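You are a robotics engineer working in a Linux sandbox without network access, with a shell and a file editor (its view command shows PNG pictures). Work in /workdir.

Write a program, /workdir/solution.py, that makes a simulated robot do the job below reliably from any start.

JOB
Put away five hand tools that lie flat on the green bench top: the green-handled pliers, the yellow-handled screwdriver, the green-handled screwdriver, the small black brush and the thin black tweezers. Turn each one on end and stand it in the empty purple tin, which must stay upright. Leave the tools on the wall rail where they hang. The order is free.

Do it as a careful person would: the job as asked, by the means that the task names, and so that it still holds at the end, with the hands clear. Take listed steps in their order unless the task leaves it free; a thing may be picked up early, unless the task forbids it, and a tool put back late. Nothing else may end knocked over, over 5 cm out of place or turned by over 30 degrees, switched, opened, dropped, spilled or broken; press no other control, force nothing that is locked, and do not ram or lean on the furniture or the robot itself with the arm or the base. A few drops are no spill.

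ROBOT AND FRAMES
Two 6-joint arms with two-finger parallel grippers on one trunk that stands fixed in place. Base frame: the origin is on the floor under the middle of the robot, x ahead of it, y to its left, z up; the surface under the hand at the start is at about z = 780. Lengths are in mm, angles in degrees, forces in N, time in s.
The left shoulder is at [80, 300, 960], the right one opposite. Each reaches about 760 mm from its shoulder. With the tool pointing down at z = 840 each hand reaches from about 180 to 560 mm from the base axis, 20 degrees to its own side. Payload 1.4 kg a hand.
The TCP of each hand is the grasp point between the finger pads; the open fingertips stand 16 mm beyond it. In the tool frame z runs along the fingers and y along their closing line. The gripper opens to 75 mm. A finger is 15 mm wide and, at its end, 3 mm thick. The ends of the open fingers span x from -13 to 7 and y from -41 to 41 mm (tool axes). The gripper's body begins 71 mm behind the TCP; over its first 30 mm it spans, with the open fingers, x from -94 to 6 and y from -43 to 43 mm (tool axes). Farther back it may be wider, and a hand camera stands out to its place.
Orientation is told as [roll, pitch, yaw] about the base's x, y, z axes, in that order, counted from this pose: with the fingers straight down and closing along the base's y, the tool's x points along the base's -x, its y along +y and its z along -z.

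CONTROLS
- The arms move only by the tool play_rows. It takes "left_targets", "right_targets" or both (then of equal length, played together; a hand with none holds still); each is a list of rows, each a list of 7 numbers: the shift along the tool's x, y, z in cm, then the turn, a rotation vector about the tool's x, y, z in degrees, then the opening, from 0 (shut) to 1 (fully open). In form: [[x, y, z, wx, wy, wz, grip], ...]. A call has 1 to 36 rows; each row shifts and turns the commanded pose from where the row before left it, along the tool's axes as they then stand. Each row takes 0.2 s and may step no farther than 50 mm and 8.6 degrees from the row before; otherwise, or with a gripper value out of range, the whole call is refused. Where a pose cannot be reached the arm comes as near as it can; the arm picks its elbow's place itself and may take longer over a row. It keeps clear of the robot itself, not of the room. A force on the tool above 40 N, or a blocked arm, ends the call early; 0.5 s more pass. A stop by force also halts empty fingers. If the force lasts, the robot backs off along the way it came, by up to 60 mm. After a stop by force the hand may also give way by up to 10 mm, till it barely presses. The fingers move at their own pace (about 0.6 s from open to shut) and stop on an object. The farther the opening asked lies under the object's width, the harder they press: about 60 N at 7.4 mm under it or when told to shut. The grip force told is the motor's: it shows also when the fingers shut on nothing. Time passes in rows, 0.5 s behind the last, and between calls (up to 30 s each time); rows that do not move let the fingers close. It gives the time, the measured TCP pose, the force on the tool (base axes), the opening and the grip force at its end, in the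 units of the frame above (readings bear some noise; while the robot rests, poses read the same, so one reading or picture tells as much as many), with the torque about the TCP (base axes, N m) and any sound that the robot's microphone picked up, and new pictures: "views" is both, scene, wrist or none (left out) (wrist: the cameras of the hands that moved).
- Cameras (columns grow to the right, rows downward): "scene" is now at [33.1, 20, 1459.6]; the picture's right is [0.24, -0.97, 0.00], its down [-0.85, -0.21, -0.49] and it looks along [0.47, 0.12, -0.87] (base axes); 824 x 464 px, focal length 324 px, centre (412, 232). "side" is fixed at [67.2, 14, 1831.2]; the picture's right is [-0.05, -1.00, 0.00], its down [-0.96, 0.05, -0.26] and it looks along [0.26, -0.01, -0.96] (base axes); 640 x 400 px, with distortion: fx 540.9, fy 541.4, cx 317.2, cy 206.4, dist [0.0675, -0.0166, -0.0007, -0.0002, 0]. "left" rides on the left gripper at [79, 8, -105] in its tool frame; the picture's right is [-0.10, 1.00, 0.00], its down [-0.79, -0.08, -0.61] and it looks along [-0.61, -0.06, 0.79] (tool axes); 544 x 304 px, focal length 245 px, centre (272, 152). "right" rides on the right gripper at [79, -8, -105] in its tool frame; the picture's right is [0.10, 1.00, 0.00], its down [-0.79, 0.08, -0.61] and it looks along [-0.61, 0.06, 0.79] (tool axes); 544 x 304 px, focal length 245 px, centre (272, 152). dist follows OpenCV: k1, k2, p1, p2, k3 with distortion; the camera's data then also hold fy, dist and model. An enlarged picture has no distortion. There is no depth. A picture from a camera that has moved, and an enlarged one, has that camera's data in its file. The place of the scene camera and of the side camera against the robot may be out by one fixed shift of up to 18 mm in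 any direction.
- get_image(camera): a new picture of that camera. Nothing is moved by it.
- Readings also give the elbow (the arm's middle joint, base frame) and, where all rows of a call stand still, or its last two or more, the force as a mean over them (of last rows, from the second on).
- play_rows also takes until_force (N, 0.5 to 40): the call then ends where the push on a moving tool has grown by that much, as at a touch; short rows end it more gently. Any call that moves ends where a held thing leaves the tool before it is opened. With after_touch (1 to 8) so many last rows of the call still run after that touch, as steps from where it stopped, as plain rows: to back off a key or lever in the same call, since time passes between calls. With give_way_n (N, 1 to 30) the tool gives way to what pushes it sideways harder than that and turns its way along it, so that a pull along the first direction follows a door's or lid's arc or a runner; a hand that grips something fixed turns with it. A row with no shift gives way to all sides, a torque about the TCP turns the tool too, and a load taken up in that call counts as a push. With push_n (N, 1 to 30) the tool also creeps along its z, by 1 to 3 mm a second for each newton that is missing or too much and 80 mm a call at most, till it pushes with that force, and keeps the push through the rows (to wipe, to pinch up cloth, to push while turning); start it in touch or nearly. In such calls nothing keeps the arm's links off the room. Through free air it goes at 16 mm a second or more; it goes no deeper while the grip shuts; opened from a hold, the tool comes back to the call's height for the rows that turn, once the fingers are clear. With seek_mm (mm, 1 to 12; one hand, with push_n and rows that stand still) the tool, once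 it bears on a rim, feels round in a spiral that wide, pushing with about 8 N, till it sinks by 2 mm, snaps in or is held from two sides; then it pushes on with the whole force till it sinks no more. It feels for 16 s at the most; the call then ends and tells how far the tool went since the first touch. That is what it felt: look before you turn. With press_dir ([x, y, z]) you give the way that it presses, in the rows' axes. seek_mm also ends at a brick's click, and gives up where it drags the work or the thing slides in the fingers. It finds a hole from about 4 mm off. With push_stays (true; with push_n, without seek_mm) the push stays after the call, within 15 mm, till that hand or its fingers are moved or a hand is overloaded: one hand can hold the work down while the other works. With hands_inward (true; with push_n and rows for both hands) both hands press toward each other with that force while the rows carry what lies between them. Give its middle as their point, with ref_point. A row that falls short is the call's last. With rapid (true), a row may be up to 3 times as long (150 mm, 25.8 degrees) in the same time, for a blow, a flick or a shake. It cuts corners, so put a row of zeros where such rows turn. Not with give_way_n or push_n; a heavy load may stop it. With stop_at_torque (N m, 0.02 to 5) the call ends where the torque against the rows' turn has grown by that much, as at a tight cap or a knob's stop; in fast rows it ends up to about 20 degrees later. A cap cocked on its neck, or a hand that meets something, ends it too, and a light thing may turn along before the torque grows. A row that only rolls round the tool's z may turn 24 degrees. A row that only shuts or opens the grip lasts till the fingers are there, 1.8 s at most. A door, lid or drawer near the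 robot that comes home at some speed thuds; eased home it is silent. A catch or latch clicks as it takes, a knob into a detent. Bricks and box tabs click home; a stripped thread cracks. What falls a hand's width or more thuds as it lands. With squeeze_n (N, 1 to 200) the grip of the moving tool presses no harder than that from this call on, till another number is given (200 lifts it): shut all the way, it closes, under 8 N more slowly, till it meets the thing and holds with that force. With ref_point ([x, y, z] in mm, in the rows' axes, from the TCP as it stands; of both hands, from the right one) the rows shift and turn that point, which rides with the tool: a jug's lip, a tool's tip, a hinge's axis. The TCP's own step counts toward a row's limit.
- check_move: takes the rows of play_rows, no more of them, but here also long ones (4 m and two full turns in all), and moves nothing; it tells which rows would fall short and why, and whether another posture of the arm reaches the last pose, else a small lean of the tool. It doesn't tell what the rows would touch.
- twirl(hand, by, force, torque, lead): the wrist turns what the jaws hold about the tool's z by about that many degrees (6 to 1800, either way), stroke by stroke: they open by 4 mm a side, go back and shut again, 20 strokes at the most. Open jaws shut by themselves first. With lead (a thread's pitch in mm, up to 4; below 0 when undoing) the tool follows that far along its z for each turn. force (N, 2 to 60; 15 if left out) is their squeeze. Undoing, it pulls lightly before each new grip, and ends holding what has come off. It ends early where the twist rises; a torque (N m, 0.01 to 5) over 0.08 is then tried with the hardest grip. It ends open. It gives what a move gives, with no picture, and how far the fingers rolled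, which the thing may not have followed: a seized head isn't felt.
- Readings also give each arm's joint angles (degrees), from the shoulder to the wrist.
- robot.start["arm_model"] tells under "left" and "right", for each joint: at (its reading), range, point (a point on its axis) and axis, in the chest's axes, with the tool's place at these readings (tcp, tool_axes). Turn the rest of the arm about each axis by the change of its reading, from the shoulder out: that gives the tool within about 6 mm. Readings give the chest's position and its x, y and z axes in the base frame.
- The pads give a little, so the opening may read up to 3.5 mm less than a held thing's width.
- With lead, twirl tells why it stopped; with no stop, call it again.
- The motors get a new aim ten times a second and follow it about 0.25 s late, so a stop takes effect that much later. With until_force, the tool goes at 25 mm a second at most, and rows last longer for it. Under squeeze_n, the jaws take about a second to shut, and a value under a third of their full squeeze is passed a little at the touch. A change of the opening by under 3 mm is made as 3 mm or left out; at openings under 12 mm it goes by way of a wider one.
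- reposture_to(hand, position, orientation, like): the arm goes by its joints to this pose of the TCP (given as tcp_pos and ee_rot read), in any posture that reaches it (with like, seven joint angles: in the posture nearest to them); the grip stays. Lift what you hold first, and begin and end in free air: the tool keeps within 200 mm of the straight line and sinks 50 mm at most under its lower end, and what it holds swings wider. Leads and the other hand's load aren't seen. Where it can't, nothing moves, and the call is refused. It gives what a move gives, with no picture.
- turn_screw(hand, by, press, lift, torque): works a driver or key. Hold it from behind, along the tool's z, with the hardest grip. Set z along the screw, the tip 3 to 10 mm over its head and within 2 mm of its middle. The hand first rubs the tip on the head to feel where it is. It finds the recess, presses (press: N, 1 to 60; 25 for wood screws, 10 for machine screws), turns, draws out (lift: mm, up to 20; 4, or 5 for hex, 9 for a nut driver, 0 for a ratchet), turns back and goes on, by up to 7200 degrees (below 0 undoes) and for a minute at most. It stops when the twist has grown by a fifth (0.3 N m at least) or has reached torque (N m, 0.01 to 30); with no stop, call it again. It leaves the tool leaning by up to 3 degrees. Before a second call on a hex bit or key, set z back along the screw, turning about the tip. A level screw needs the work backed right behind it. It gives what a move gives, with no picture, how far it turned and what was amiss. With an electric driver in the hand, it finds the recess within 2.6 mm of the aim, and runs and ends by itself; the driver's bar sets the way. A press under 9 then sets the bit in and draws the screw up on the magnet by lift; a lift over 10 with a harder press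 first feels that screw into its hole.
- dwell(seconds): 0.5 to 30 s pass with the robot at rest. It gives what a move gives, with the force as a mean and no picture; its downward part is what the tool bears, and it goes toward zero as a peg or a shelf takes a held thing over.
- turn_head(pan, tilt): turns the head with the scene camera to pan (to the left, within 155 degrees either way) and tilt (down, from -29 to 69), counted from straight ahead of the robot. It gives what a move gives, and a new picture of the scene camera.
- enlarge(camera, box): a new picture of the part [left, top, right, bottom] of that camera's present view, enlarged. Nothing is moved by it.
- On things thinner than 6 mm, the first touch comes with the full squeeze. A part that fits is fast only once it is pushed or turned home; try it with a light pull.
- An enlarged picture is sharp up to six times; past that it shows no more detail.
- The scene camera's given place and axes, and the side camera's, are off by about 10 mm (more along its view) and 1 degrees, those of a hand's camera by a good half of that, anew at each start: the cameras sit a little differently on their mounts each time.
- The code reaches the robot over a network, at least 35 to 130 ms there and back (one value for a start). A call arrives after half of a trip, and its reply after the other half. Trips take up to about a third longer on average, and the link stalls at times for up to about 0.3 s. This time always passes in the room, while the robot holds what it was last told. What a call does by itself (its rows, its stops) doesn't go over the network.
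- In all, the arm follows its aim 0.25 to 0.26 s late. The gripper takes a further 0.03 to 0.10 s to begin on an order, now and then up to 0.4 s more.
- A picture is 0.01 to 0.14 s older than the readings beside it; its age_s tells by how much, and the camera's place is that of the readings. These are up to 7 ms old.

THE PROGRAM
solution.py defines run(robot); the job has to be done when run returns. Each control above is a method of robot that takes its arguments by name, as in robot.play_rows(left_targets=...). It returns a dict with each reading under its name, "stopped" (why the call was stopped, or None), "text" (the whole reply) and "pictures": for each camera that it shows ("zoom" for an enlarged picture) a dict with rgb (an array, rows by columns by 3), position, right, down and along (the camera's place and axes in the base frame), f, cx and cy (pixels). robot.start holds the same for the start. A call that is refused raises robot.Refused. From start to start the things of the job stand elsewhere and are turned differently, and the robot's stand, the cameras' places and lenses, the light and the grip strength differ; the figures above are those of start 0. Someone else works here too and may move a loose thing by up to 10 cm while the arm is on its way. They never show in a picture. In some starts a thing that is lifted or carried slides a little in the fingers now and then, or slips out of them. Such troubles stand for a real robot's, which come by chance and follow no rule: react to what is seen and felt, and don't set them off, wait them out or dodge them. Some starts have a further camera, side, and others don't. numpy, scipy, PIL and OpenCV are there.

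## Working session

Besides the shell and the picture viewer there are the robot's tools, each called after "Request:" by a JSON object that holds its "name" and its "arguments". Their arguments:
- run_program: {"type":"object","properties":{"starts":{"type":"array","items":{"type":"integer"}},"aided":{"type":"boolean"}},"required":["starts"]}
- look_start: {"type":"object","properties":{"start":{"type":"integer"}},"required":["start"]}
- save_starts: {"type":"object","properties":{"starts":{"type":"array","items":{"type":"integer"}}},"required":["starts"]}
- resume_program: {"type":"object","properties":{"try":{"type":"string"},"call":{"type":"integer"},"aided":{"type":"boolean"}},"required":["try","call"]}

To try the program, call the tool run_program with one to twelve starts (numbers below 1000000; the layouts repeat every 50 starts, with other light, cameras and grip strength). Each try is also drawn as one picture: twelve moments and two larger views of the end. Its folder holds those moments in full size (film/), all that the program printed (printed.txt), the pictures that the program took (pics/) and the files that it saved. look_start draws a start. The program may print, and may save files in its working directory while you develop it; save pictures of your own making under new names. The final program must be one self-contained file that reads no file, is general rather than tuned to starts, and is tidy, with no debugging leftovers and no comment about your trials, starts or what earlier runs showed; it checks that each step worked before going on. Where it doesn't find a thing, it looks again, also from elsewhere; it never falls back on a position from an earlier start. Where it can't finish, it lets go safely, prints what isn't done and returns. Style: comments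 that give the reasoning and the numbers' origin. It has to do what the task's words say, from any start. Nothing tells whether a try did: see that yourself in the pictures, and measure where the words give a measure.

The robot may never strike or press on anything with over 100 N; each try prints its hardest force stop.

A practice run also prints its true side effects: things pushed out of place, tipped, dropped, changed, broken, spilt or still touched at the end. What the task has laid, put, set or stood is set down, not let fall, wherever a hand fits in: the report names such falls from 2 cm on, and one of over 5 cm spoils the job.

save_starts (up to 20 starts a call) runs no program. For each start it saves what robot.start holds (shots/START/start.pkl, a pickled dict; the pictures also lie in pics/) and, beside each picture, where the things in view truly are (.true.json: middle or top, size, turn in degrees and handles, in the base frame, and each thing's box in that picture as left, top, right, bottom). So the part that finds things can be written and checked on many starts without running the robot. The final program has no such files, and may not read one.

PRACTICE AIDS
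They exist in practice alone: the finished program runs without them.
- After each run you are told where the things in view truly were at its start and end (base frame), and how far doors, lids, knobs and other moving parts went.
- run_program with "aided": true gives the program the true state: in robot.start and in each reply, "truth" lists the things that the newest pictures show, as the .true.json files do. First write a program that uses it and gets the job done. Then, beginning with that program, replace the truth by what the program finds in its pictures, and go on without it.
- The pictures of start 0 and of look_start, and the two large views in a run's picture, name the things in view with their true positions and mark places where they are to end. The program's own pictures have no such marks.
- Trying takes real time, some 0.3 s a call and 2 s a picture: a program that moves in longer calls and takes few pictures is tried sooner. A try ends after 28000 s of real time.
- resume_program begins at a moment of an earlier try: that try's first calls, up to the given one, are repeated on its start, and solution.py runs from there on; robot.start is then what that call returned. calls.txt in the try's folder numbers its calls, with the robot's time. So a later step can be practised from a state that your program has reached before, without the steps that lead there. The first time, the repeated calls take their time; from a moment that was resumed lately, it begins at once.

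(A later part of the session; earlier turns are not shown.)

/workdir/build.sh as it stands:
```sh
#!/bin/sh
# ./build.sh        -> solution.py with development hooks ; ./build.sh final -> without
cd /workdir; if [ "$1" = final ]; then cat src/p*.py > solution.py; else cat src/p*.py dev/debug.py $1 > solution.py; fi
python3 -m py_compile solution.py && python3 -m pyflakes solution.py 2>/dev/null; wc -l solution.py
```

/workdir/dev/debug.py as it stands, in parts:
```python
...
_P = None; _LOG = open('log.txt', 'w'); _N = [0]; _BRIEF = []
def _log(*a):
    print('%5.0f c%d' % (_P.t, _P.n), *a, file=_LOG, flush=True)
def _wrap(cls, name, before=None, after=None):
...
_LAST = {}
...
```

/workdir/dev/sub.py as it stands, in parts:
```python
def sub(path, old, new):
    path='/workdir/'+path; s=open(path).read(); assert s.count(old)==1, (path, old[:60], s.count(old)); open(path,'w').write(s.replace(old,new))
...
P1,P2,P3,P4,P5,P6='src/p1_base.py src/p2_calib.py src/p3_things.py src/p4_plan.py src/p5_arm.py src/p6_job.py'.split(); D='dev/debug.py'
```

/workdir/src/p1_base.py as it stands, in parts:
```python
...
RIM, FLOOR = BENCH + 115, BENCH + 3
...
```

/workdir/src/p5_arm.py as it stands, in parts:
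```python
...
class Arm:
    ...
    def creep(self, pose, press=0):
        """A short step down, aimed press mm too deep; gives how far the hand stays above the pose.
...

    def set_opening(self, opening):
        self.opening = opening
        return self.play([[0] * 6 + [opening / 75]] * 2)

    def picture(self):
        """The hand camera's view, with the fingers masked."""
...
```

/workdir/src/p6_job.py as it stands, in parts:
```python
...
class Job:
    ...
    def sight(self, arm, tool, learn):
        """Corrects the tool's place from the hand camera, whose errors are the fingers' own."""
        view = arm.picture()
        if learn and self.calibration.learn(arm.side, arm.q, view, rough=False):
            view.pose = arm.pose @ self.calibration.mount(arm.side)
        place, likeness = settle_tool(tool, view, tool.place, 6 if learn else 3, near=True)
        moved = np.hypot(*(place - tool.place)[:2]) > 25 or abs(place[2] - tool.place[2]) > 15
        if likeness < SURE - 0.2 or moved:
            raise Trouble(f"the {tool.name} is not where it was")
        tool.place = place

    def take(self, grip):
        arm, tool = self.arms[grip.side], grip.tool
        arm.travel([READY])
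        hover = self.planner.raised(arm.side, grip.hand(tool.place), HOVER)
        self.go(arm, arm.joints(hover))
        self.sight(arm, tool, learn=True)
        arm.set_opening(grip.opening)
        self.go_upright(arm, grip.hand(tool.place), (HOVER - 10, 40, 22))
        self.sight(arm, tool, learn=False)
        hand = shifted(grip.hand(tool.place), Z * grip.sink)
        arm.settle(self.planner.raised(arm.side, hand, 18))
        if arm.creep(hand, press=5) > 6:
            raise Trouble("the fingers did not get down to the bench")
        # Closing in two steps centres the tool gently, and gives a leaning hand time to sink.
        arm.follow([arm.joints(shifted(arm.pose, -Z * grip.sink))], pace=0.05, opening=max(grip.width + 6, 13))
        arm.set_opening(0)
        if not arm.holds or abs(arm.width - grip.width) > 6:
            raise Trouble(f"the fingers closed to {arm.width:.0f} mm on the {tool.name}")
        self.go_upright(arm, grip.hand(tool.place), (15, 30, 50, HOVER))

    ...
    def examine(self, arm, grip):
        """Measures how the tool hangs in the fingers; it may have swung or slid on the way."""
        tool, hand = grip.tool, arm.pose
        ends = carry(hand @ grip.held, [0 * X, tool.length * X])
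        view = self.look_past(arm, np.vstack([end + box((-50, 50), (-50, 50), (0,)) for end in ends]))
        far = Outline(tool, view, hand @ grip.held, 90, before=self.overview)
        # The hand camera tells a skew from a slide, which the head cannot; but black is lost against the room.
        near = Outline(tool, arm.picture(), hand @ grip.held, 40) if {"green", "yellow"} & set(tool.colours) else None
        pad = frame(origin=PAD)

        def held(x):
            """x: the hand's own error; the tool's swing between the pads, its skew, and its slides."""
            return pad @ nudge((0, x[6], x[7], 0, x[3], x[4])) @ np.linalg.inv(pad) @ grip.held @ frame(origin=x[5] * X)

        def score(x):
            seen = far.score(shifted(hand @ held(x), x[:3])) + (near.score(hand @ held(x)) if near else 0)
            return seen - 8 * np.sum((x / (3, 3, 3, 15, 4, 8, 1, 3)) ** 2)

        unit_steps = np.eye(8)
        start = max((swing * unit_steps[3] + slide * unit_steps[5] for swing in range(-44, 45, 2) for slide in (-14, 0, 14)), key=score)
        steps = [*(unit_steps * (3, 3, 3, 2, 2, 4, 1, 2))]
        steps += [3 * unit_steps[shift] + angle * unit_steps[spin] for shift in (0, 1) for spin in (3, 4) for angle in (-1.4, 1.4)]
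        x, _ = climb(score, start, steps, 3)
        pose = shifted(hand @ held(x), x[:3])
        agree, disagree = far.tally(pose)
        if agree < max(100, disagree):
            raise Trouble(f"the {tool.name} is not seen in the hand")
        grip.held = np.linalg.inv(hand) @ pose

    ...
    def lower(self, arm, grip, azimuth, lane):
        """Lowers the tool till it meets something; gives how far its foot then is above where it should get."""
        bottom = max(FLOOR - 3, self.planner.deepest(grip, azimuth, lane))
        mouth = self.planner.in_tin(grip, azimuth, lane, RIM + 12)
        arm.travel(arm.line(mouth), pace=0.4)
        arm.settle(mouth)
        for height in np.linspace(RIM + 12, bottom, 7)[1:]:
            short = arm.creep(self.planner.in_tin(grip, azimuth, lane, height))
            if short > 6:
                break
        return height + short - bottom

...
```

```bash
cd /workdir; cat src/p2*.py src/p3*.py
```

```text
# ---------------------------------------------------------------- self-calibration

# Where the hand camera's sight grazes the rounded tips of the open fingers, in the tool frame.
FINGERTIPS = np.array([[4.3, -39.0, 14.0], [4.3, 39.0, 14.0]])


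@cache
def hand_solids(opening):
    """Fingers, slide and camera as convex solids in the tool frame, from side views of the hand."""
    profile = ((16, -5, 3), (0, -18, 8), (-24, -42, 16), (-46, -72, 24), (-71, -94, 24))    # z, back edge, thickness
    solids = [[(x, side * (opening / 2 + y), z) for z, back, thick in pair for x in (back, 7) for y in (0, thick)]
              for side in (-1, 1) for pair in zip(profile, profile[1:])]
    boxes = [((-94, -60), (side * opening / 2, side * (opening / 2 + 24)), (-46, -71)) for side in (-1, 1)]
    boxes += [((-94, 7), (-46, 46), (-60, -90)), ((-76, -12), (-32, 32), (-90, -165)),
              ((66, 99), (-20, 20), (-105, -138))]
    return [np.array(s, float) for s in solids] + [np.array(list(itertools.product(*b)), float) for b in boxes]


def texture(view, fine):
    """Band-passed plan of a picture, and where it counts.

    The coarse one is ruled by the things on the bench.  The fine one keeps the
    bench's own mottling and marks alone, since these truly lie in its plane."""
    usable = view.plan(view.open & view.bare if fine else view.open) > 0.99
    rows, columns = np.ogrid[NEAR:FAR, -SIDE:SIDE]
    x, y, z = view.pose[:3, 3]
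    usable &= np.hypot(rows - x, columns - y) < 1.5 * (z - BENCH)       # no grazing sight
    usable = grow(usable, -4)
    light = np.log(view.plan(view.rgb[..., 1]) + 10) * usable
    sharp, soft = (blur(light, s) / (blur(usable, s) + 1e-4) for s in (1.3, 6))
    return np.tanh((sharp - soft) * usable / (0.03 if fine else 0.12)), usable


def match_patches(plan, usable, chart, search, stride, half=24):
    """Pairs of bench points: where patches of a plan lie, and where the chart has them."""
    padded = cv2.copyMakeBorder(chart, search, search, search, search, cv2.BORDER_CONSTANT)
    cover = cv2.blur(usable.astype(np.float32), (2 * half, 2 * half))
    pairs = []
    for i, j in itertools.product(range(half, plan.shape[0] - half, stride), range(half, plan.shape[1] - half, stride)):
        if cover[i, j] < 0.5:
            continue
        fit = cv2.matchTemplate(padded[i - half:i + half + 2 * search, j - half:j + half + 2 * search],
                                plan[i - half:i + half, j - half:j + half], cv2.TM_CCOEFF_NORMED)
        _, top, _, (u, v) = cv2.minMaxLoc(fit)
        if 0.3 < top < 0.999 and min(u, v) > 0 and max(u, v) < 2 * search:
            di, dj = ((b - a) / (2 * (2 * top - a - b) + 1e-9)      # top of a parabola
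                      for a, b in ((fit[v - 1, u], fit[v + 1, u]), (fit[v, u - 1], fit[v, u + 1])))
            pairs.append((i, j, i + v + di - search, j + u + dj - search))
    return np.array(pairs).reshape(-1, 4) + (NEAR, -SIDE, NEAR, -SIDE)


def slopes(function, x, columns):
    """Value and forward-difference Jacobian of a function, for the given columns."""
    value = function(x)
    jacobian = np.zeros((len(value), len(x)))
    for column in columns:
        ahead = x.copy()
        ahead[column] += 0.01
        jacobian[:, column] = (function(ahead) - value) / 0.01
    return value, jacobian


class Calibration:
    """Where the head camera, the hands and their cameras truly are.

    x holds the head camera's error (6), and for each arm the joints' offsets
    (6), the camera's error on its mount (6), the joints' sag under the hand's
    weight (6) and their play (6).  SPREAD is how large each may be, after the
    figures in the robot's description."""

    SPREAD = np.concatenate([[14] * 3, [1] * 3] + 2 * [[1.5] * 6, [5] * 3, [1.2] * 3, [1.5] * 6, [0.25] * 6])

    def __init__(self, start):
        self.x = np.zeros(len(self.SPREAD))
        self.chains = {side: Chain(start, side) for side in ("left", "right")}
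        self.blocks = {"left": slice(6, 30), "right": slice(30, 54)}
        self.mounts, self.sightings, self.tips = {}, [], {}
        self.tiles = self.charts = self.charted = None

    def error(self, side, loads, x=None):
        offset, _, sag, play = (self.x if x is None else x)[self.blocks[side]].reshape(4, 6)
        return offset + sag * loads + play * np.tanh(loads / 0.01)

    def hand(self, side, q):
        """True pose of the tool frame at joint readings q."""
        chain = self.chains[side]
        return chain.forward(q + self.error(side, chain.loads(q)))

    def joints(self, side, pose, margin=4):
        """Readings that put the tool frame at a pose, or None if there are none within the limits."""
        chain = self.chains[side]
        q = chain.inverse(pose)
        if q is None:
            return None
        q = q - self.error(side, chain.loads(q))
        return q if (q > chain.low + margin).all() and (q < chain.high - margin).all() else None

    def mount(self, side, x=None):
        return self.mounts[side] @ nudge((self.x if x is None else x)[self.blocks[side]][6:12])

    def head(self, read, x=None):
        x = self.x if x is None else x
        return frame(turn(x[3:6]) @ read[:3, :3], read[:3, 3] + x[:3])

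    def chart(self, tiles):
        """Joins the head camera's pictures to the two charts that hand pictures are matched with."""
        self.charted, self.charts = tiles[0], []
        for tile in tiles:
            tile.pose = self.head(tile.read)
        for fine in (False, True):
            plans = [texture(tile, fine) for tile in tiles]
            self.charts.append(sum(p for p, _ in plans) / np.maximum(1, sum(u.astype(np.float32) for _, u in plans)))
        self.chart_pose = self.charted.pose

    def register(self, view, rough):
        """Pixels of a hand picture, with the chart's points that they show; None if they do not agree."""
        first, x = view.pose, np.zeros(6)
        random = np.random.default_rng(0)
        spread = np.array([14, 14, 10, 4, 4, 4.0])

        def moved(x):
            return frame(turn(x[3:]) @ first[:3, :3], first[:3, 3] + x[:3])

        # Each stage: fine texture or not, search range, spacing of patches, tolerance.
        stages = ((False, 56, 24, 7.0), (False, 14, 22, 3.0))[0 if rough else 2:] + ((True, 9, 20, 1.5), (True, 4, 18, 1.2))
        for fine, search, stride, tolerance in stages:
            view.pose = moved(x)
            pairs = match_patches(*texture(view, fine), self.charts[fine], search, stride)
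            if len(pairs) < 8:
                view.pose = first
                return None
            pixels = view.project(np.column_stack([pairs[:, :2], np.full(len(pairs), BENCH)]))
            miss, jacobian = slopes(lambda x: (view.on_bench(pixels, moved(x))[:, :2] - pairs[:, 2:]).ravel(), x, range(6))
            prior = np.diag((tolerance / 2 / spread) ** 2)

            def solve(rows):
                part = jacobian[rows]
                step = -np.linalg.solve(part.T @ part + prior, part.T @ miss[rows] + prior @ x)
                return step, np.linalg.norm((miss + jacobian @ step).reshape(-1, 2), axis=1)

            trials = [solve((2 * random.choice(len(pairs), 3)[:, None] + (0, 1)).ravel()) for _ in range(120)]
            step, gaps = max(trials, key=lambda t: np.maximum(0, 1 - (t[1] / tolerance) ** 2).sum())
            for _ in range(3):
                step, gaps = solve(np.repeat(gaps < tolerance, 2))
            x = x + step
        view.pose = first
        good = np.flatnonzero(gaps < tolerance)
        if len(good) < max(30, 0.45 * len(pairs)):
            return None
        good = good[::1 + len(good) // 60]
        points = np.column_stack([pairs[good, 2:], np.full(len(good), BENCH)])
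        return pixels[good], self.charted.project(points, self.chart_pose)

    def learn(self, side, q, view, rough):
        """Takes in a hand picture; tells whether it could be matched."""
        match = self.register(view, rough)
        if match is not None:
            self.sightings.append((side, q, self.chains[side].loads(q), view, *match))
            self.fit()
        return match is not None

    def find_fingertips(self, side, views):
        """The fingers are what is never green while the bench passes behind them."""
        never = blur(np.mean([v.colours["bench"] | v.colours["green"] for v in views], axis=0) == 0, 0.6) > 0.5
        _, labels, sizes, _ = cv2.connectedComponentsWithStats(never.astype(np.uint8))
        rows, columns = np.nonzero(never & (sizes[labels, cv2.CC_STAT_AREA] > 4000))     # a finger fills 15000 pixels
        tips = []
        for guess in views[0].project(FINGERTIPS, self.mounts[side]):
            near = np.hypot(columns - guess[0], rows - guess[1]) < 55
            if not near.any():
                raise Trouble(f"the {side} hand's fingers were not made out")
            top = rows[near].min()
            tips.append((columns[near & (rows <= top + 1)].mean(), top - 0.5))
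        self.tips[side] = (views[0], np.array(tips))
        self.fit()

    def fit(self):
        """Gauss-Newton on all matches so far, with the spreads as priors."""
        def sighting(x, side, q, loads, view, pixels, chart_pixels):
            camera = self.chains[side].forward(q + self.error(side, loads, x)) @ self.mount(side, x)
            points = self.charted.on_bench(chart_pixels, self.head(self.charted.read, x))
            # Neighbouring patches share their errors, so a picture counts as 12 points good to a pixel.
            return (view.project(points, camera) - pixels).ravel() * np.sqrt(12 / len(pixels))

        def fingertips(x, side, view, pixels):
            return (view.project(FINGERTIPS, self.mount(side, x)) - pixels).ravel() / 0.4

        terms = [(sighting, s) for s in self.sightings] + [(fingertips, (s, *t)) for s, t in self.tips.items()]
        for _ in range(3):
            normal, pull = np.diag(self.SPREAD ** -2.0), self.x / self.SPREAD ** 2
            for function, data in terms:
                miss, jacobian = slopes(lambda x: function(x, *data), self.x, np.r_[:6, self.blocks[data[0]]])
                normal, pull = normal + jacobian.T @ jacobian, pull + jacobian.T @ miss
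            step = np.linalg.solve(normal, pull)
            self.x = self.x - step
            if np.abs(step / self.SPREAD).max() < 0.15:
                break


# ---------------------------------------------------------------- the things and how to find them

def bar(colour, *sections, round_=False):
    """Convex pieces between sections (place along the tool, place across it, half width, half height)."""
    angles = np.radians(np.arange(0, 360, 45))
    ring = np.column_stack([np.cos(angles), np.sin(angles)]) if round_ else np.array([(1, 1), (1, -1), (-1, -1), (-1, 1)])
    rings = [np.column_stack([np.full(len(ring), s), ring * (wide, high) + (across, 0)])
             for s, across, wide, high in sections]
    return [(colour, np.vstack(pair)) for pair in zip(rings, rings[1:])]


def mirrored(pieces):
    return pieces + [(colour, corners * (1, -1, 1)) for colour, corners in pieces]


class Tool:
    """A hand tool.  Its frame has x along it from one end, and z up as it lies.

    Outlines were measured in enlarged pictures.  A grip is (place along x,
    width there).  By an end grip it can be stood up, since the rest of it then
    reaches the tin's floor; other grips serve to move it on the bench.  lane is
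    where its foot goes in the tin: away from the hand, and to the hand's left."""

    def __init__(self, name, pieces, axis_height, end_grips, other_grips, lane, rolls=(0, -10, 10, -20, 20, -30, 30)):
        self.name, self.pieces, self.axis_height, self.lane, self.rolls = name, pieces, axis_height, lane, rolls
        self.end_grips, self.grips = end_grips, end_grips + other_grips
        self.corners = np.vstack([corners for _, corners in pieces])
        self.length = self.corners[:, 0].max()
        self.colours = sorted({colour for colour, _ in pieces})
        self.plain = self.colours == ["dark"]
        spine = []
        for _, corners in pieces:
            first, last = (half.mean(axis=0) for half in np.split(corners, 2))
            spine.append(np.linspace(first, last, 2 + int(last[0] - first[0]) // 5))
        self.spine = np.vstack(spine)
        self.place = None       # x, y and heading where it was last seen lying

    def lying(self, x, y, heading):
        """Pose on the bench with its middle at x, y."""
        return frame(turn(Z * heading), (x, y, BENCH + self.axis_height)) @ frame(origin=-X * self.length / 2)

    def solids(self, pose):
        return [carry(pose, corners) for _, corners in self.pieces]


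def screwdriver(colour, lane):
    pieces = (bar("grey", (88, 0, 2, 2), (161, 0, 1.7, 1.7), round_=True)
              + bar(f"inlaid {colour}", (13, 0, 9, 9), (56, 0, 9, 9), round_=True)
              + bar(colour, (0, 0, 6, 6), (13, 0, 9, 9), round_=True)
              + bar(colour, (56, 0, 9, 9), (72, 0, 7, 7), (88, 0, 8, 8), round_=True))
    return Tool(f"{colour}-handled screwdriver", pieces, 9, [(24, 19)], [(48, 19), (78, 18), (108, 4)], lane)


def make_tools():
    """In the order of putting away.

    The pliers are nearly as wide as the tin, so they get it empty.  Then short
    goes before long, so that the fingers pass above what stands in it.  A hand
    that leans to the side would twist the flat pliers against the bench."""
    tweezers = mirrored(bar("dark", (0, 0.8, 1, 4), (120, 4.8, 1, 4)))
    brush = (bar("dull", (0, 0, 5.5, 4), (100, 0, 5.5, 4)) + bar("dull", (115, 0, 11, 4), (140, 0, 11, 4))
             + bar("white", (100, 0, 9.5, 4), (115, 0, 9.5, 4)))
    pliers = (bar("grey", (0, 0, 2.5, 3), (29, 0, 8.5, 4.5), (43, 0, 7, 4.5))
              + mirrored(bar("grey", (43, 3, 3, 2.5), (59, 14, 3, 2.5)))
              + mirrored(bar("green", *[(s, y, 5.5, 5.5) for s, y in
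                                        ((59, 14), (85, 22.5), (112, 25.5), (132, 24), (145, 20.5))], round_=True)))
    return [Tool("pliers", pliers, 5.5, [(28, 17)], [], (-6, 0), rolls=(0,)),
            Tool("tweezers", tweezers, 4, [(13, 3), (107, 5)], [(40, 4), (80, 5)], (-18, 0)),
            Tool("brush", brush, 5.5, [(20, 11), (108, 19)], [(50, 11), (80, 11)], (-20, 0)),
            screwdriver("green", (-22, 8)), screwdriver("yellow", (-22, -8))]


class Outline:
    """Scores poses of a tool by the colours that its outline covers in a picture."""

    def __init__(self, tool, view, around, margin, before=None):
        """before: an older picture of the same camera; what had the colour already is no evidence."""
        self.tool, self.view = tool, view
        pixels = view.project(carry(around, tool.corners))
        depth = np.linalg.norm(carry(around, X * tool.length / 2) - view.pose[:3, 3])
        self.scale = view.lens[0, 0] / depth
        self.corner = np.clip(pixels.min(axis=0) - margin * self.scale, 0, np.array(view.shape[::-1]) - 2).astype(int)
        end = np.clip(pixels.max(axis=0) + margin * self.scale, self.corner + 2, view.shape[::-1]).astype(int)
        window = np.s_[self.corner[1]:end[1], self.corner[0]:end[0]]
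        self.open, self.bench = view.open[window], view.colours["bench"][window]
        self.votes = []
        for colour in tool.colours:
            matches = view.colours[colour][window]
            if tool.plain and before is None:       # black that is wider than the tool is something else
                matches = matches & ~grow(grow(matches, -round(9 * self.scale)), round(11 * self.scale))
            votes = np.where(matches, 1.0, np.where(self.bench, -1.0, -0.2))
            if before is not None:
                warp = view.lens @ view.read[:3, :3].T @ before.read[:3, :3] @ np.linalg.inv(before.lens)
                old = cv2.warpPerspective(before.colours[colour].astype(np.uint8), warp, view.shape[::-1])
                votes[(votes > 0) & (old[window] > 0)] = 0
            self.votes.append((votes * self.open).astype(np.float32))
        self.splits = np.cumsum([len(corners) for _, corners in tool.pieces])[:-1]

    def masks(self, pose):
        pixels = np.rint(8 * (self.view.project(carry(pose, self.tool.corners)) - self.corner)).astype(np.int32)
        masks = [np.zeros(self.open.shape, np.uint8) for _ in self.votes]
        for (colour, _), corners in zip(self.tool.pieces, np.split(pixels, self.splits)):
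            cv2.fillConvexPoly(masks[self.tool.colours.index(colour)], cv2.convexHull(corners), 1, shift=3)
        return masks

    def score(self, pose):
        """Area that agrees less area that does not, in square millimetres."""
        return sum(cv2.mean(votes, mask)[0] * cv2.countNonZero(mask)
                   for votes, mask in zip(self.votes, self.masks(pose))) / self.scale ** 2

    def tally(self, pose):
        """Areas within the outline that speak for and against the pose."""
        votes = np.concatenate([votes[mask > 0] for votes, mask in zip(self.votes, self.masks(pose))])
        return (votes > 0).sum() / self.scale ** 2, (votes < 0).sum() / self.scale ** 2

    def likeness(self, pose, near):
        """From 0 to 1: every colour fills its place and stops at its edge.

        From near, the picture cuts the tool off and shiny parts mirror the hand, so there the areas rule."""
        masks = self.masks(pose)
        whole = np.any(masks, axis=0)
        outside = ~grow(whole, round(self.scale) + 1) & self.open
        shares, areas = [], []
        for votes, mask in zip(self.votes, masks):
            body, rim = (mask > 0) & self.open, grow(mask, round(3 * self.scale) + 2) & outside
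            if body.sum() > 12 and rim.any():
                shares.append(grow(votes > 0, 1 + near)[body].mean() * (1 - votes[rim].mean()) / 2)
                areas.append(body.sum())
        if not shares:
            return 0.0
        shown = self.view.sample(self.view.open, carry(pose, self.tool.spine)).mean()
        if near:
            return np.average(shares, weights=areas) * min(1, shown / 0.15)
        return np.prod(shares) ** (1 / len(shares)) * min(1, shown / 0.5, self.open[whole].mean() / 0.5)


def slide_to_ends(tool, view, place):
    """Slides a thin black tool's place along it, so that it ends where the black does."""
    stations = np.arange(-30, tool.length + 30)
    points = carry(tool.lying(*place), [(s, y, z) for s in stations for z in (-3, 3) for y in range(-7, 8)])
    black = view.sample(view.colours["dark"], points).reshape(len(stations), 2, -1).any(axis=2).all(axis=1)
    shown = view.sample(view.open, points).reshape(len(stations), -1).all(axis=1)
    slides = np.arange(-30, 31)
    fits = np.convolve(shown * np.where(black, 1, -1), np.ones(int(tool.length)), "valid") - 0.1 * np.abs(slides)
    return place + slides[fits.argmax()] * (turn(Z * place[2]) @ X)


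def settle_tool(tool, view, guess, reach=4.0, near=False):
    """Refines a place (x, y, heading) on the bench; gives it with its likeness."""
    outline = Outline(tool, view, tool.lying(*guess), 30 + 4 * reach)

    def score(place):
        """A hand camera may see neither end of the tool; the guess holds where the picture says little."""
        return outline.score(tool.lying(*place)) - 0.5 * near * np.sum((place - guess) ** 2)

    along, across, _ = turn(Z * guess[2]).T
    steps = [across, Z, across + 0.9 * Z, across - 0.9 * Z] + [along] * (not tool.plain)
    place, _ = climb(score, guess, reach * np.array(steps), 5)
    if tool.plain:      # its area says little about where it ends
        place, _ = climb(score, slide_to_ends(tool, view, place), steps, 3)
    return place, outline.likeness(tool.lying(*place), near)


def search_tool(tool, view, cell=2):
    """The likeliest place of a tool in a picture and its likeness: a sweep of top views, then the outline."""
    height = BENCH + tool.axis_height
    plans = {c: view.plan(view.colours[c] & view.open, height, cell) for c in (*tool.colours, "bench")}
    if tool.plain:      # with no colour of its own, it is told from hose and seam by ending
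        dark = plans["dark"] > 0.2
        _, labels, boxes, _ = cv2.connectedComponentsWithStats((dark & ~grow(grow(dark, -6), 8)).astype(np.uint8))
        plans["dark"] *= (np.hypot(*boxes[:, 2:4].T) * cell < 1.4 * tool.length)[labels]
    half = int(tool.length / 2 + 14) // cell
    best = np.zeros(plans["bench"].shape, np.float32)
    headings = np.zeros(best.shape)
    for heading in range(0, 360, 5):
        pose = frame(turn(Z * heading)) @ frame(origin=-X * tool.length / 2)
        stamps = {c: np.zeros((2 * half + 1,) * 2, np.uint8) for c in tool.colours}
        for colour, corners in tool.pieces:
            cells = np.rint(8 * (carry(pose, corners)[:, 1::-1] / cell + half)).astype(np.int32)
            cv2.fillConvexPoly(stamps[colour], cv2.convexHull(cells), 1, shift=3)
        whole = np.any(list(stamps.values()), axis=0)
        stamps["bench"] = grow(whole, 4) & ~grow(whole, 2)
        shares = {c: np.maximum(0, cv2.filter2D(plans[c], -1, stamp / stamp.sum(), borderType=cv2.BORDER_CONSTANT))
                  for c, stamp in stamps.items()}
        fit = shares.pop("bench") * np.prod(list(shares.values()), axis=0) ** (1 / len(tool.colours))
        headings[fit > best] = heading
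        best = np.maximum(best, fit)
    found = []
    for _ in range(4):
        i, j = np.unravel_index(best.argmax(), best.shape)
        best[max(0, i - 12):i + 13, max(0, j - 12):j + 13] = 0
        found += [settle_tool(tool, view, (NEAR + cell * i, cell * j - SIDE, headings[i, j] + flip)) for flip in (0, 180)]
    return max(found, key=lambda f: f[1])


def circle(centre, radius, height, count=48):
    angles = np.linspace(0, 2 * np.pi, count, endpoint=False)
    return np.column_stack([centre[0] + radius * np.cos(angles), centre[1] + radius * np.sin(angles),
                            np.full(count, height)])


def search_tin(view):
    """Middle of the upright, open purple tin, or None: a bright ring at rim height on a purple wall."""
    bright = view.plan(view.colours["white"] & view.open, RIM)
    radius = np.hypot(*np.ogrid[-50:51, -50:51])
    band = (TIN_RADIUS + TIN_BORE) / 2
    ring, inside = np.abs(radius - band) < 1.6, np.abs(radius - band + 6) < 1.6
    fit = cv2.filter2D(bright, -1, ring / ring.sum() - inside / inside.sum())
    light = blur(view.rgb.min(axis=2), 0.8)

    def contrast(centre):
        """The rim is the bright line between its two edges."""
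        rim, inner, outer = (ndimage.map_coordinates(light, view.project(circle(centre, band + r, RIM, 120)).T[::-1], order=1)
                             for r in (0, -3, 3))
        return np.clip(2 * rim - inner - outer, -150, 300).mean()

    for _ in range(4):
        _, top, _, (j, i) = cv2.minMaxLoc(fit)
        if top < 0.3:
            break
        fit[max(0, i - 20):i + 21, max(0, j - 20):j + 21] = 0
        centre, _ = climb(contrast, (NEAR + i, j - SIDE), np.eye(2))
        wall = np.vstack([circle(centre, TIN_RADIUS, BENCH + h) for h in range(10, 100, 10)])
        facing = (wall[:, :2] - centre) @ unit(view.pose[:2, 3] - centre) > 0.4 * TIN_RADIUS
        shown = view.sample(view.open, wall[facing])
        if view.sample(view.colours["purple"], wall[facing][shown]).sum() >= 0.25 * shown.sum():
            return centre
    return None
```

```bash
cd /workdir; cat src/p4*.py; cat dev/debug.py; cat dev/sub.py dev/brief.sh
```

```text
# ---------------------------------------------------------------- what stands in the way

CELL = 4                                # side of the obstacle map's cells
LEVELS = np.arange(CELL / 2, 132, CELL)  # nothing within reach is much taller than the tin
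CELL_X, CELL_Y = np.mgrid[NEAR:FAR:CELL, -SIDE:SIDE:CELL]


def heights(sights):
    """Height of what stands on each cell: a column ends where some camera sees bare bench through it."""
    standing, height = np.ones(CELL_X.shape, bool), np.zeros(CELL_X.shape)
    sights = [(view, grow(clear, -1).astype(np.float32)) for view, clear in sights]
    for level in LEVELS:
        for view, clear in sights:
            standing &= view.plan(clear, BENCH + level, CELL) < 0.9
        height[standing] = level + CELL / 2
    return height


class Room:
    """Distances to the things on the bench, the tin among them."""

    def __init__(self, height, front, tin, stocked):
        self.front, self.tin, self.stocked = front, tin, stocked
        # Shiny faces mirror the bench and come out too small, so everything is widened by a cell.
        height = ndimage.grey_dilation(np.where(CELL_X > front + 16, height, 0), 3)
        self.distance = CELL * (ndimage.distance_transform_edt(LEVELS[:, None, None] > height) - 0.5)

    def gaps(self, points, tin=True):
        x, y, z = points.T
        cells = np.rint([(z - BENCH - LEVELS[0]) / CELL, (x - NEAR) / CELL, (y + SIDE) / CELL]).astype(int)
        gaps = self.distance[tuple(np.clip(cells, 0, np.array(self.distance.shape)[:, None] - 1))]
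        gaps = gaps + np.maximum(0, z - BENCH - LEVELS[-1])
        # Beyond the map's height: the robot's own stand, the wall, and the tall gear in the far corners.
        gaps = np.min([gaps, np.maximum(x - NEAR, z - 1020), FAR - x, np.maximum(470 - x, 440 - np.abs(y))], axis=0)
        if tin:
            radius = np.hypot(x - self.tin[0], y - self.tin[1])
            gaps = np.minimum(gaps, np.maximum(radius - TIN_RADIUS, z - RIM))
            if self.stocked:    # leaning tools stand out by up to 20 mm sideways and 45 mm upward
                gaps = np.minimum(gaps, np.max([radius - TIN_RADIUS - 20, z - RIM - 45, RIM - z], axis=0))
        return gaps


@cache
def hand_points(opening):
    """Points through the hand's solids, and how much less room each needs than the body does.

    Aiming errors grow with the distance from the fingertips, which the hand camera guides."""
    points = np.vstack([np.linspace(a, b, 2 + int(np.linalg.norm(a - b) / 8))
                        for corners in hand_solids(opening) for a, b in itertools.combinations(corners, 2)])
    points = points[np.unique(np.rint(points / 6), axis=0, return_index=True)[1]]
    return points, np.clip(6 + points[:, 2] / 10, 0, 6)


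def clearance(room, chain, q, hand, opening, load=(), tin=True):
    """Least gap of the hand, the wrist and the points of a load (in the tool frame) to anything."""
    points, allowance = hand_points(opening)
    placed = carry(hand, points)
    gap = min((room.gaps(placed, tin) + allowance).min(), placed[points[:, 2] < -40, 2].min() - BENCH)
    wrist = chain.skeleton(q)[2:]
    gap = min(gap, room.gaps(wrist).min() - 36, wrist[:, 2].min() - BENCH - 36)       # the motors' radius
    if len(load):
        placed = carry(hand, load)
        gap = min(gap, room.gaps(placed, tin).min(), placed[:, 2].min() - BENCH)
    return gap


def arm_solids(chain, q, hand, opening):
    """The hand and the arm's links as convex solids in the base frame."""
    cube = np.array(list(itertools.product((-42, 42), repeat=3)))
    joints = chain.skeleton(q)
    return ([carry(hand, corners) for corners in hand_solids(opening)]
            + [np.vstack([a + cube, b + cube]) for a, b in zip(joints, joints[1:])])


def crowding(gap):
    """Cost of a gap: none from 20 mm up, steep below the 8 mm that the hand may be out by."""
    return np.inf if gap < 1 else max(0, 20 - gap) / 8 + max(0, 8 - gap) ** 1.5


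# ---------------------------------------------------------------- choosing grips and poses

PAD = np.array([1.0, 0.0, 10.0])        # middle of the fingertips' rounding, 6 mm from their end
LEAN = 13                               # a tool let go at this lean falls to the far rim
HOVER = 70
RAISING = np.array([0, -0.6, -0.7, 0.5, 0, 0])      # a turn of the joints that lifts the hand


class Grip:
    """How a hand holds a tool.  held is the tool's pose in the hand's frame.

    With sense 1 the tool's x runs toward the hand camera.  tilt leans the hand
    along the tool, away from the camera's side, and roll leans it sideways."""

    def __init__(self, side, tool, along, width, sense, tilt, roll):
        self.side, self.tool, self.along, self.width, self.sense = side, tool, along, width, sense
        self.opening = max(width, 10) + (26 if roll == 0 else 16)
        # A hand that leans sideways stands on one finger, and sinks as that finger closes.
        self.sink = (self.opening - width) / 2 * np.sin(np.radians(abs(roll)))
        axes = turn(X * roll) @ np.diag([sense, -sense, -1.0]) @ turn(Y * tilt)
        pad = np.array([along, 0, 6 - tool.axis_height + (width / 2 + 2) * np.sin(np.radians(abs(roll)))])
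        self.on_tool = frame(axes, pad - axes @ PAD)
        self.held = np.linalg.inv(self.on_tool)
        self.tilt, self.roll = tilt, roll

    def hand(self, place):
        return self.tool.lying(*place) @ self.on_tool

    @property
    def foot(self):
        """The end that goes into the tin, in the hand's frame."""
        return carry(self.held, X * self.tool.length * (self.sense > 0))

    def upright(self, foot, azimuth):
        """Hand pose that has the tool's foot at a point, its top leaning the way the hand points."""
        down = self.sense * self.held[:3, 0]
        across = unit(Y - down * down[1])
        wanted = turn(Z * azimuth) @ turn(Y * LEAN) @ np.column_stack([-Z, Y, X])
        axes = wanted @ np.column_stack([down, across, cross(down, across)]).T
        return frame(axes, foot - axes @ self.foot)


class Planner:
    """Picks the cheapest of many candidates.  Costs add up crowding, awkward angles and earlier failures."""

    def __init__(self, calibration, room, failures):
        self.calibration, self.room, self.failures = calibration, room, failures
        self.approaches = {}

    def cost(self, side, hand, opening, load=(), tin=True):
        q = self.calibration.joints(side, hand)
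        if q is None:
            return np.inf
        return crowding(clearance(self.room, self.calibration.chains[side], q, hand, opening, load, tin))

    def raised(self, side, hand, height):
        """The pose higher up, pointing outward no more than the wrist's limit and the reach ask for."""
        outward = hand[:3, 3] - self.calibration.chains[side].points[0]
        for pitch in range(0, 32, 2):
            pose = frame(turn(pitch * unit(cross(outward, Z))) @ hand[:3, :3], hand[:3, 3] + Z * height)
            if self.calibration.joints(side, pose) is not None:
                return pose
        return None

    def grip_cost(self, grip, place, failures=None):
        hand = shifted(grip.hand(place), Z * grip.sink)
        cost = self.cost(grip.side, hand, grip.opening)
        if cost < np.inf:
            # The tool may turn out to lie a little farther off, and the hand has to get above it.
            farther = shifted(hand, 10 * unit((hand[:3, 3] - self.calibration.chains[grip.side].points[0]) * (1, 1, 0)))
            hover = self.raised(grip.side, hand, HOVER)
            if self.calibration.joints(grip.side, farther, 8) is None or hover is None:
                return np.inf
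            cost += self.cost(grip.side, hover, 75) / 2
        return cost + (grip.roll / 14) ** 2 + sum(
            2 + (old.sense == grip.sense) + (old.tilt == grip.tilt) + (old.roll == grip.roll)
            for old in (self.failures if failures is None else failures) if (old.tool, old.side, old.along) == (grip.tool, grip.side, grip.along))

    def in_tin(self, grip, azimuth, lane, height):
        """Hand pose with the foot in a lane.  At the mouth the foot keeps nearer the middle, clear of the rim."""
        share = np.interp(height, (FLOOR + 30, RIM), (1, 0.6))
        offset = turn(Z * azimuth)[:2, :2] @ lane * share
        return grip.upright(np.array([*(self.room.tin + offset), height]), azimuth)

    def deepest(self, grip, azimuth, lane):
        """Lowest height of the foot at which the fingers stay 5 mm above the rim."""
        points = carry(self.in_tin(grip, azimuth, lane, FLOOR), hand_points(grip.width + 16)[0])
        over_rim = np.abs(np.hypot(*(points[:, :2] - self.room.tin).T) - TIN_RADIUS + 2) < 9
        return FLOOR + RIM + 5 - points[over_rim, 2].min()

    def approach(self, grip):
        """Cost and azimuth of the best way to the tin: somewhat from the side, so that the head sees it."""
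        x, y = self.room.tin - self.calibration.chains[grip.side].points[0, :2]
        outward, inward = np.degrees(np.arctan2(y, x)), 1 if grip.side == "right" else -1
        options = []
        for swing in range(-30, 50, 10):
            azimuth = outward + inward * swing
            poses = [self.in_tin(grip, azimuth, grip.tool.lane, height) for height in (FLOOR, RIM + 65)]
            cost = sum(self.cost(grip.side, pose, grip.width + 16, tin=False) for pose in poses)
            roomy = all(self.calibration.joints(grip.side, shifted(pose, 15 * unit(np.array([x, y, 0]))), 8) is not None
                        for pose in poses)
            options.append((cost + abs(swing - 20) / 20 + 3 * (not roomy), azimuth))
        return min(options)

    def standing_grip(self, tool, place, rolls):
        """Cost and the best grip for standing a tool up from a place.  A tilt keeps the hand off the rim."""
        best = np.inf, None
        for side, (rank, (along, width)), tilt, roll in itertools.product(
                self.calibration.chains, enumerate(tool.end_grips), (20, 10, 0), rolls):
            grip = Grip(side, tool, along, width, 1 if along < tool.length / 2 else -1, tilt, roll)
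            cost = self.grip_cost(grip, place) + rank + (20 - tilt) / 10
            if cost < best[0]:
                key = side, tool, along, tilt
                if key not in self.approaches:
                    self.approaches[key] = self.approach(grip)[0]
                if cost + self.approaches[key] < best[0]:
                    best = cost + self.approaches[key], grip
        return best

    def showing(self, grip, azimuth, overview):
        """A pose near the tin in which the head sees the held tool against bare bench, and the tin as well."""
        chain, inward = self.calibration.chains[grip.side], 1 if grip.side == "right" else -1
        spine = carry(grip.held, grip.tool.spine)
        weights = 1 + 2 * (np.linalg.norm(spine - grip.foot, axis=1) < 30)      # the foot matters most
        backdrop, best = grow(overview.bare, -8), (np.inf, None)
        for x, y, height, swing in itertools.product(range(-240, 1, 40), range(-160, 161, 40), (BENCH + 60, RIM + 30), (0, 20)):
            hand = grip.upright(np.array([*(self.room.tin + (x, y)), height]), azimuth + inward * swing)
            cost = np.hypot(x, y) / 100 + swing / 40 + self.cost(grip.side, hand, grip.width, spine)
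            points = carry(hand, spine)
            if cost + 8 * np.average(~overview.sample(backdrop, points), weights=weights) < best[0]:
                free = ~overview.draw(arm_solids(chain, self.calibration.joints(grip.side, hand), hand, grip.width))
                cost += 8 * np.average(~overview.sample(backdrop & free, points), weights=weights)
                cost += 3 * (~overview.sample(free, circle(self.room.tin, TIN_RADIUS + 15, RIM))).mean()
                best = min(best, (cost, hand), key=lambda option: option[0])
        return best[1]

    def route(self, side, start, goal, opening, load=()):
        """Joint path between two postures, arched as high as it takes to pass everything."""
        chain = self.calibration.chains[side]
        share = np.linspace(0, 1, 25)[:, None]
        options = []
        for arch in (0, 10, 20, 30, 45):
            path = start + (goal - start) * share + arch * np.sin(np.pi * share) ** 0.6 * RAISING
            path = np.clip(path, np.minimum(chain.low + 5, start), np.maximum(chain.high - 5, start))
            gaps = np.array([clearance(self.room, chain, q, self.calibration.hand(side, q), opening, load) for q in path])
            # On the way the arm trails its aim, so it wants 30 mm; at the ends it has what it has.
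            wanted = np.minimum(30, np.minimum(gaps[0] + 100 * share[:, 0], gaps[-1] + 100 * share[::-1, 0]))
            options.append((max(0, (wanted - gaps).max()) + arch / 10, arch, path))
            if options[-1][0] < arch / 10 + 1:
                break
        return min(options)[2][1:]

    def free_places(self, tool):
        """Places where a tool would lie well within the bench with 20 mm round it, nearest first."""
        places = []
        for place in itertools.product(range(270, 500, 30), range(-300, 330, 30), range(0, 360, 30)):
            points = carry(tool.lying(*place), tool.spine)
            if points[:, 0].min() > self.room.front + 40 and self.room.gaps(points).min() > 20:
                places.append(place)
        return sorted(places, key=lambda p: np.hypot(*(p[:2] - tool.place[:2])) + abs((p[2] - tool.place[2] + 180) % 360 - 180))

    def fetch(self, tool):
        """Cost, grip and goal for moving a tool to where it can be stood up from."""
        grips = [Grip(side, tool, along, width, sense, tilt, roll) for side, (along, width), sense, tilt, roll in
                 itertools.product(self.calibration.chains, tool.grips, (1, -1), range(-40, 30, 10), tool.rolls)]
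        costs = [self.grip_cost(grip, tool.place) + abs(grip.tilt) / 30 + abs(grip.along - tool.length / 2) / 60
                 + 2 * (grip.width < 5) for grip in grips]
        ranked = [(costs[i], grips[i]) for i in np.argsort(costs)[:12] if costs[i] < np.inf]
        best = np.inf, None, None
        for rank, place in enumerate(self.free_places(tool)[:300]):
            for cost, grip in ranked:
                cost += rank / 100 + self.cost(grip.side, grip.hand(place), grip.opening)
                if cost < best[0] and self.raised(grip.side, grip.hand(place), HOVER) is not None:
                    cost += self.standing_grip(tool, place, (0,))[0]
                    if cost < best[0]:
                        best = cost, grip, place
                    break
        return best


# ======== development hooks (never in the final program)
import time as _time, os as _os, sys as _sys, threading as _th, traceback as _tb, pickle as _pk
np.set_printoptions(suppress=True, precision=1, linewidth=200)
class _Proxy:
    def __init__(s, r): s.r, s.start, s.Refused, s.t, s.n, s.truth, s.seen = r, r.start, r.Refused, 0, 0, {}, set()
    def __getattr__(s, name):
        def call(**kw):
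            rep = getattr(s.r, name)(**kw); s.n += 1; s.t = rep.get('time_s', s.t)
            if rep.get('stopped'): _log('  STOP', rep['stopped'][:250])
            if name == 'play_rows':
                lines = [l for l in rep['text'].split('\n') if not l.startswith(('time_s', 'left_', 'right_', 'chest', 'head pan')) and 'joints allow' not in l]
                if ' '.join(lines) not in s.seen: s.seen.add(' '.join(lines)); _log('  TEXT', ' | '.join(lines)[:300])
            if 'truth' in rep: s.truth = rep['truth']
            return rep
        return call
_P = None; _LOG = open('log.txt', 'w'); _N = [0]; _BRIEF = []
def _log(*a):
    print('%5.0f c%d' % (_P.t, _P.n), *a, file=_LOG, flush=True)
def _wrap(cls, name, before=None, after=None):
    f = getattr(cls, name) if not isinstance(cls, dict) else cls[name]
    def g(*a, **k):
        if before: before(*a, **k)
        try: r = f(*a, **k)
        except Trouble as e:
            if not getattr(e, 'told', 0): e.told = 1; _log('  TROUBLE in', name, e); _BRIEF.append('T:' + str(e)[:60])
            raise
        if after: after(r, *a, **k)
        return r
    if isinstance(cls, dict): cls[name] = g
    else: setattr(cls, name, g)
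def _save(tag, view, solids=(), more=()):
    im = view.rgb[..., ::-1].copy(); im[~view.open] = im[~view.open] // 2 + np.array([60, 0, 0], np.uint8)
    for group, col in ((more, (255, 255, 0)), (solids, (0, 0, 255))):
        for c in group: cv2.polylines(im, [cv2.convexHull(np.rint(view.project(c)).astype(np.int32))], True, col)
    _N[0] += 1; cv2.imwrite('d%02d_%s.jpg' % (_N[0], tag), im)
def _g(g): return None if g is None else (g.tool.name[:8], g.side, g.along, g.sense, g.tilt, g.roll)
_LAST = {}
def _settled(r, tool, view, place, reach=4.0, near=False):
    if near:
        _log('  sight', r[0], 'moved', r[0] - place, 'like %.2f' % r[1]); _save('sight_' + tool.name[:5], view, tool.solids(tool.lying(*r[0])))
_wrap(globals(), 'settle_tool', after=_settled)
_wrap(globals(), 'search_tool', after=lambda r, t, v: _log('  search', t.name[:8], r[0], '%.2f' % r[1]))
_wrap(globals(), 'search_tin', after=lambda r, v: (_log('  tin', r), _save('tin', v, [] if r is None else [circle(r, 38, RIM)])))
_wrap(Calibration, 'learn', after=lambda r, c, side, q, v, rough: r or _log('  no match', side))
_wrap(Planner, 'fetch', after=lambda r, *a: _log('  fetch %.1f' % r[0], _g(r[1]), r[2]))
_wrap(Job, 'survey', after=lambda r, j: _log('survey', j.calibration.x[:6], 'cpu %.0f' % _time.process_time()))
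_wrap(Job, 'put_away', before=lambda j, t: _log('PUT', t.name, t.place))
_wrap(Job, 'take', before=lambda j, g: (_log(' take', _g(g)), _BRIEF.append(g.tool.name[:3] + g.side[0].upper())), after=lambda r, j, g: _log('  lifted, width', j.arms[g.side].width))
_wrap(Arm, 'creep', before=lambda a, p, press=0: _LAST.update(n=_P.n), after=lambda r, a, p, press=0: _log('   creep%d x%d' % (press, _P.n - _LAST['n']), 'z %.0f' % p[2, 3], 'short %.1f' % r, (a.pose[:3, 3] - p[:3, 3])[:2], a.readings[a.side + '_force'], 'w', a.width))
_wrap(Job, 'lay_down', before=lambda j, g, p: (_log(' lay', p), _BRIEF.append('lay')))
_wrap(Job, 'stand', after=lambda r, j, g: (_log(' stood'), _BRIEF.append('ok')))
_wrap(Job, 'look_past', after=lambda r, *a: _LAST.update(view=r))
_wrap(Outline, 'tally', after=lambda r, o, p: (_log('  tally', np.array(r)), _save('hand_' + o.tool.name[:5], o.view, o.tool.solids(p), o.tool.solids(_LAST['nominal']))))
def _exam(r, j, a, g):
    d = np.linalg.inv(_LAST['nominal']) @ a.pose @ g.held
    if {'green', 'yellow'} & set(g.tool.colours): _save('wrist', _LAST['wrist'], g.tool.solids(a.pose @ g.held))
    _log('  examined: foot moved', carry(a.pose, g.foot) - _LAST['foot'], 'turn', rotation_vector(d[:3, :3]), 'foot', carry(a.pose, g.foot), 'q', a.q)
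_wrap(Job, 'examine', before=lambda j, a, g: _LAST.update(nominal=a.pose @ g.held, foot=carry(a.pose, g.foot)), after=_exam)
_wrap(Job, 'lower', after=lambda r, j, a, g, az, lane: _log('  lowered: left %.1f' % r, 'az %.0f' % az, lane, 'foot', carry(a.pose, g.foot) - (*j.tin, BENCH), a.readings[a.side + '_force']))
_wrap(Arm, 'picture', after=lambda r, a: _LAST.update(wrist=r))
_lower = Job.lower
def _mouth(r, a, pose, within=2.0):
    if 'lowering' in _LAST:
        j, g = _LAST.pop('lowering'); v = j.look_past(a, tin_solid(j.tin, 20, 100))
        _save('mouth', v, g.tool.solids(a.pose @ g.held), [circle(j.tin, 38, RIM)])
_wrap(Job, 'lower', before=lambda j, a, g, az, lane: _LAST.update(lowering=(j, g)) if MOUTH else None)
_wrap(Arm, 'settle', after=_mouth)
MOUTH = True
_run = run
def run(robot):
    global _P
    _P = _Proxy(robot); main = _th.get_ident()
    def kill():
        print('WATCHDOG'); _tb.print_stack(_sys._current_frames()[main], file=_sys.stdout); _sys.stdout.flush(); _os._exit(1)
    t = _th.Timer(WATCHDOG, kill); t.daemon = True; t.start()
    try: _run(_P)
    finally: print(' '.join(_BRIEF), '| t %.0f calls %d cpu %.0f' % (_P.t, _P.n, _time.process_time()))
WATCHDOG = 2400
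def sub(path, old, new):
    path='/workdir/'+path; s=open(path).read(); assert s.count(old)==1, (path, old[:60], s.count(old)); open(path,'w').write(s.replace(old,new))
def between(path, start, end, new):
    path='/workdir/'+path; s=open(path).read(); assert s.count(start)==1,(start,s.count(start)); a=s.index(start); b=s.index(end,a) if end else len(s); open(path,'w').write(s[:a]+new+s[b:])
P1,P2,P3,P4,P5,P6='src/p1_base.py src/p2_calib.py src/p3_things.py src/p4_plan.py src/p5_arm.py src/p6_job.py'.split(); D='dev/debug.py'
#!/bin/sh
# usage: brief.sh 010  -> unusual lines of the logs
for d in /workdir/runs/$1_start*; do echo "== $(basename $d)"; awk '
/TROUBLE|STOP|TEXT ./ {print substr($0,1,230); next}
/ take| fetch| lay/ {print; next}
/sight/ {l=$NF; if (l<0.75) print; next}
/creep/ {for(i=1;i<=NF;i++) if($i=="short") s=$(i+1); if (s>4.5||s<-4.5) print; next}
/examined/ {print substr($0,1,90); next}
/lowered/ {print substr($0,1,90); next}
' $d/log.txt; done
```

```bash
cd /workdir/dev && python3 - <<'E'
from sub import *
sub(P5, '''    def set_opening(self, opening):''', '''    def rest(self):
        """Waits till the hand stands still; near a straight elbow it creeps on for a second or two."""
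        for _ in range(5):
            before = self.q
            self.readings.update(self.robot.dwell(seconds=0.7))
            if np.abs(self.q - before).max() < 0.15:
                break

    def set_opening(self, opening):''')
sub(P6, '''        view = arm.picture()
        if learn and''', '''        arm.rest()
        view = arm.picture()
        if learn and''')
sub(P6, '''        tool, hand = grip.tool, arm.pose
''', '''        arm.rest()
        tool, hand = grip.tool, arm.pose
''')
sub(P6, "if arm.creep(hand, press=5) > 6:", "if arm.creep(hand, press=5) > 9:")
sub(P6, "bottom = max(FLOOR - 3, ", "bottom = max(FLOOR + 2, ")
sub(D, "_wrap(Job, 'lay_down'", "_wrap(Arm, 'rest', before=lambda a: _LAST.update(n=_P.n, q=a.q), after=lambda r, a: _P.n - _LAST['n'] > 1 and _log('   rest x%d' % (_P.n - _LAST['n']), a.q - _LAST['q'], 'q', a.q))\n_wrap(Job, 'lay_down'")
E
cd .. && ./build.sh
```

```text
1544 solution.py
```

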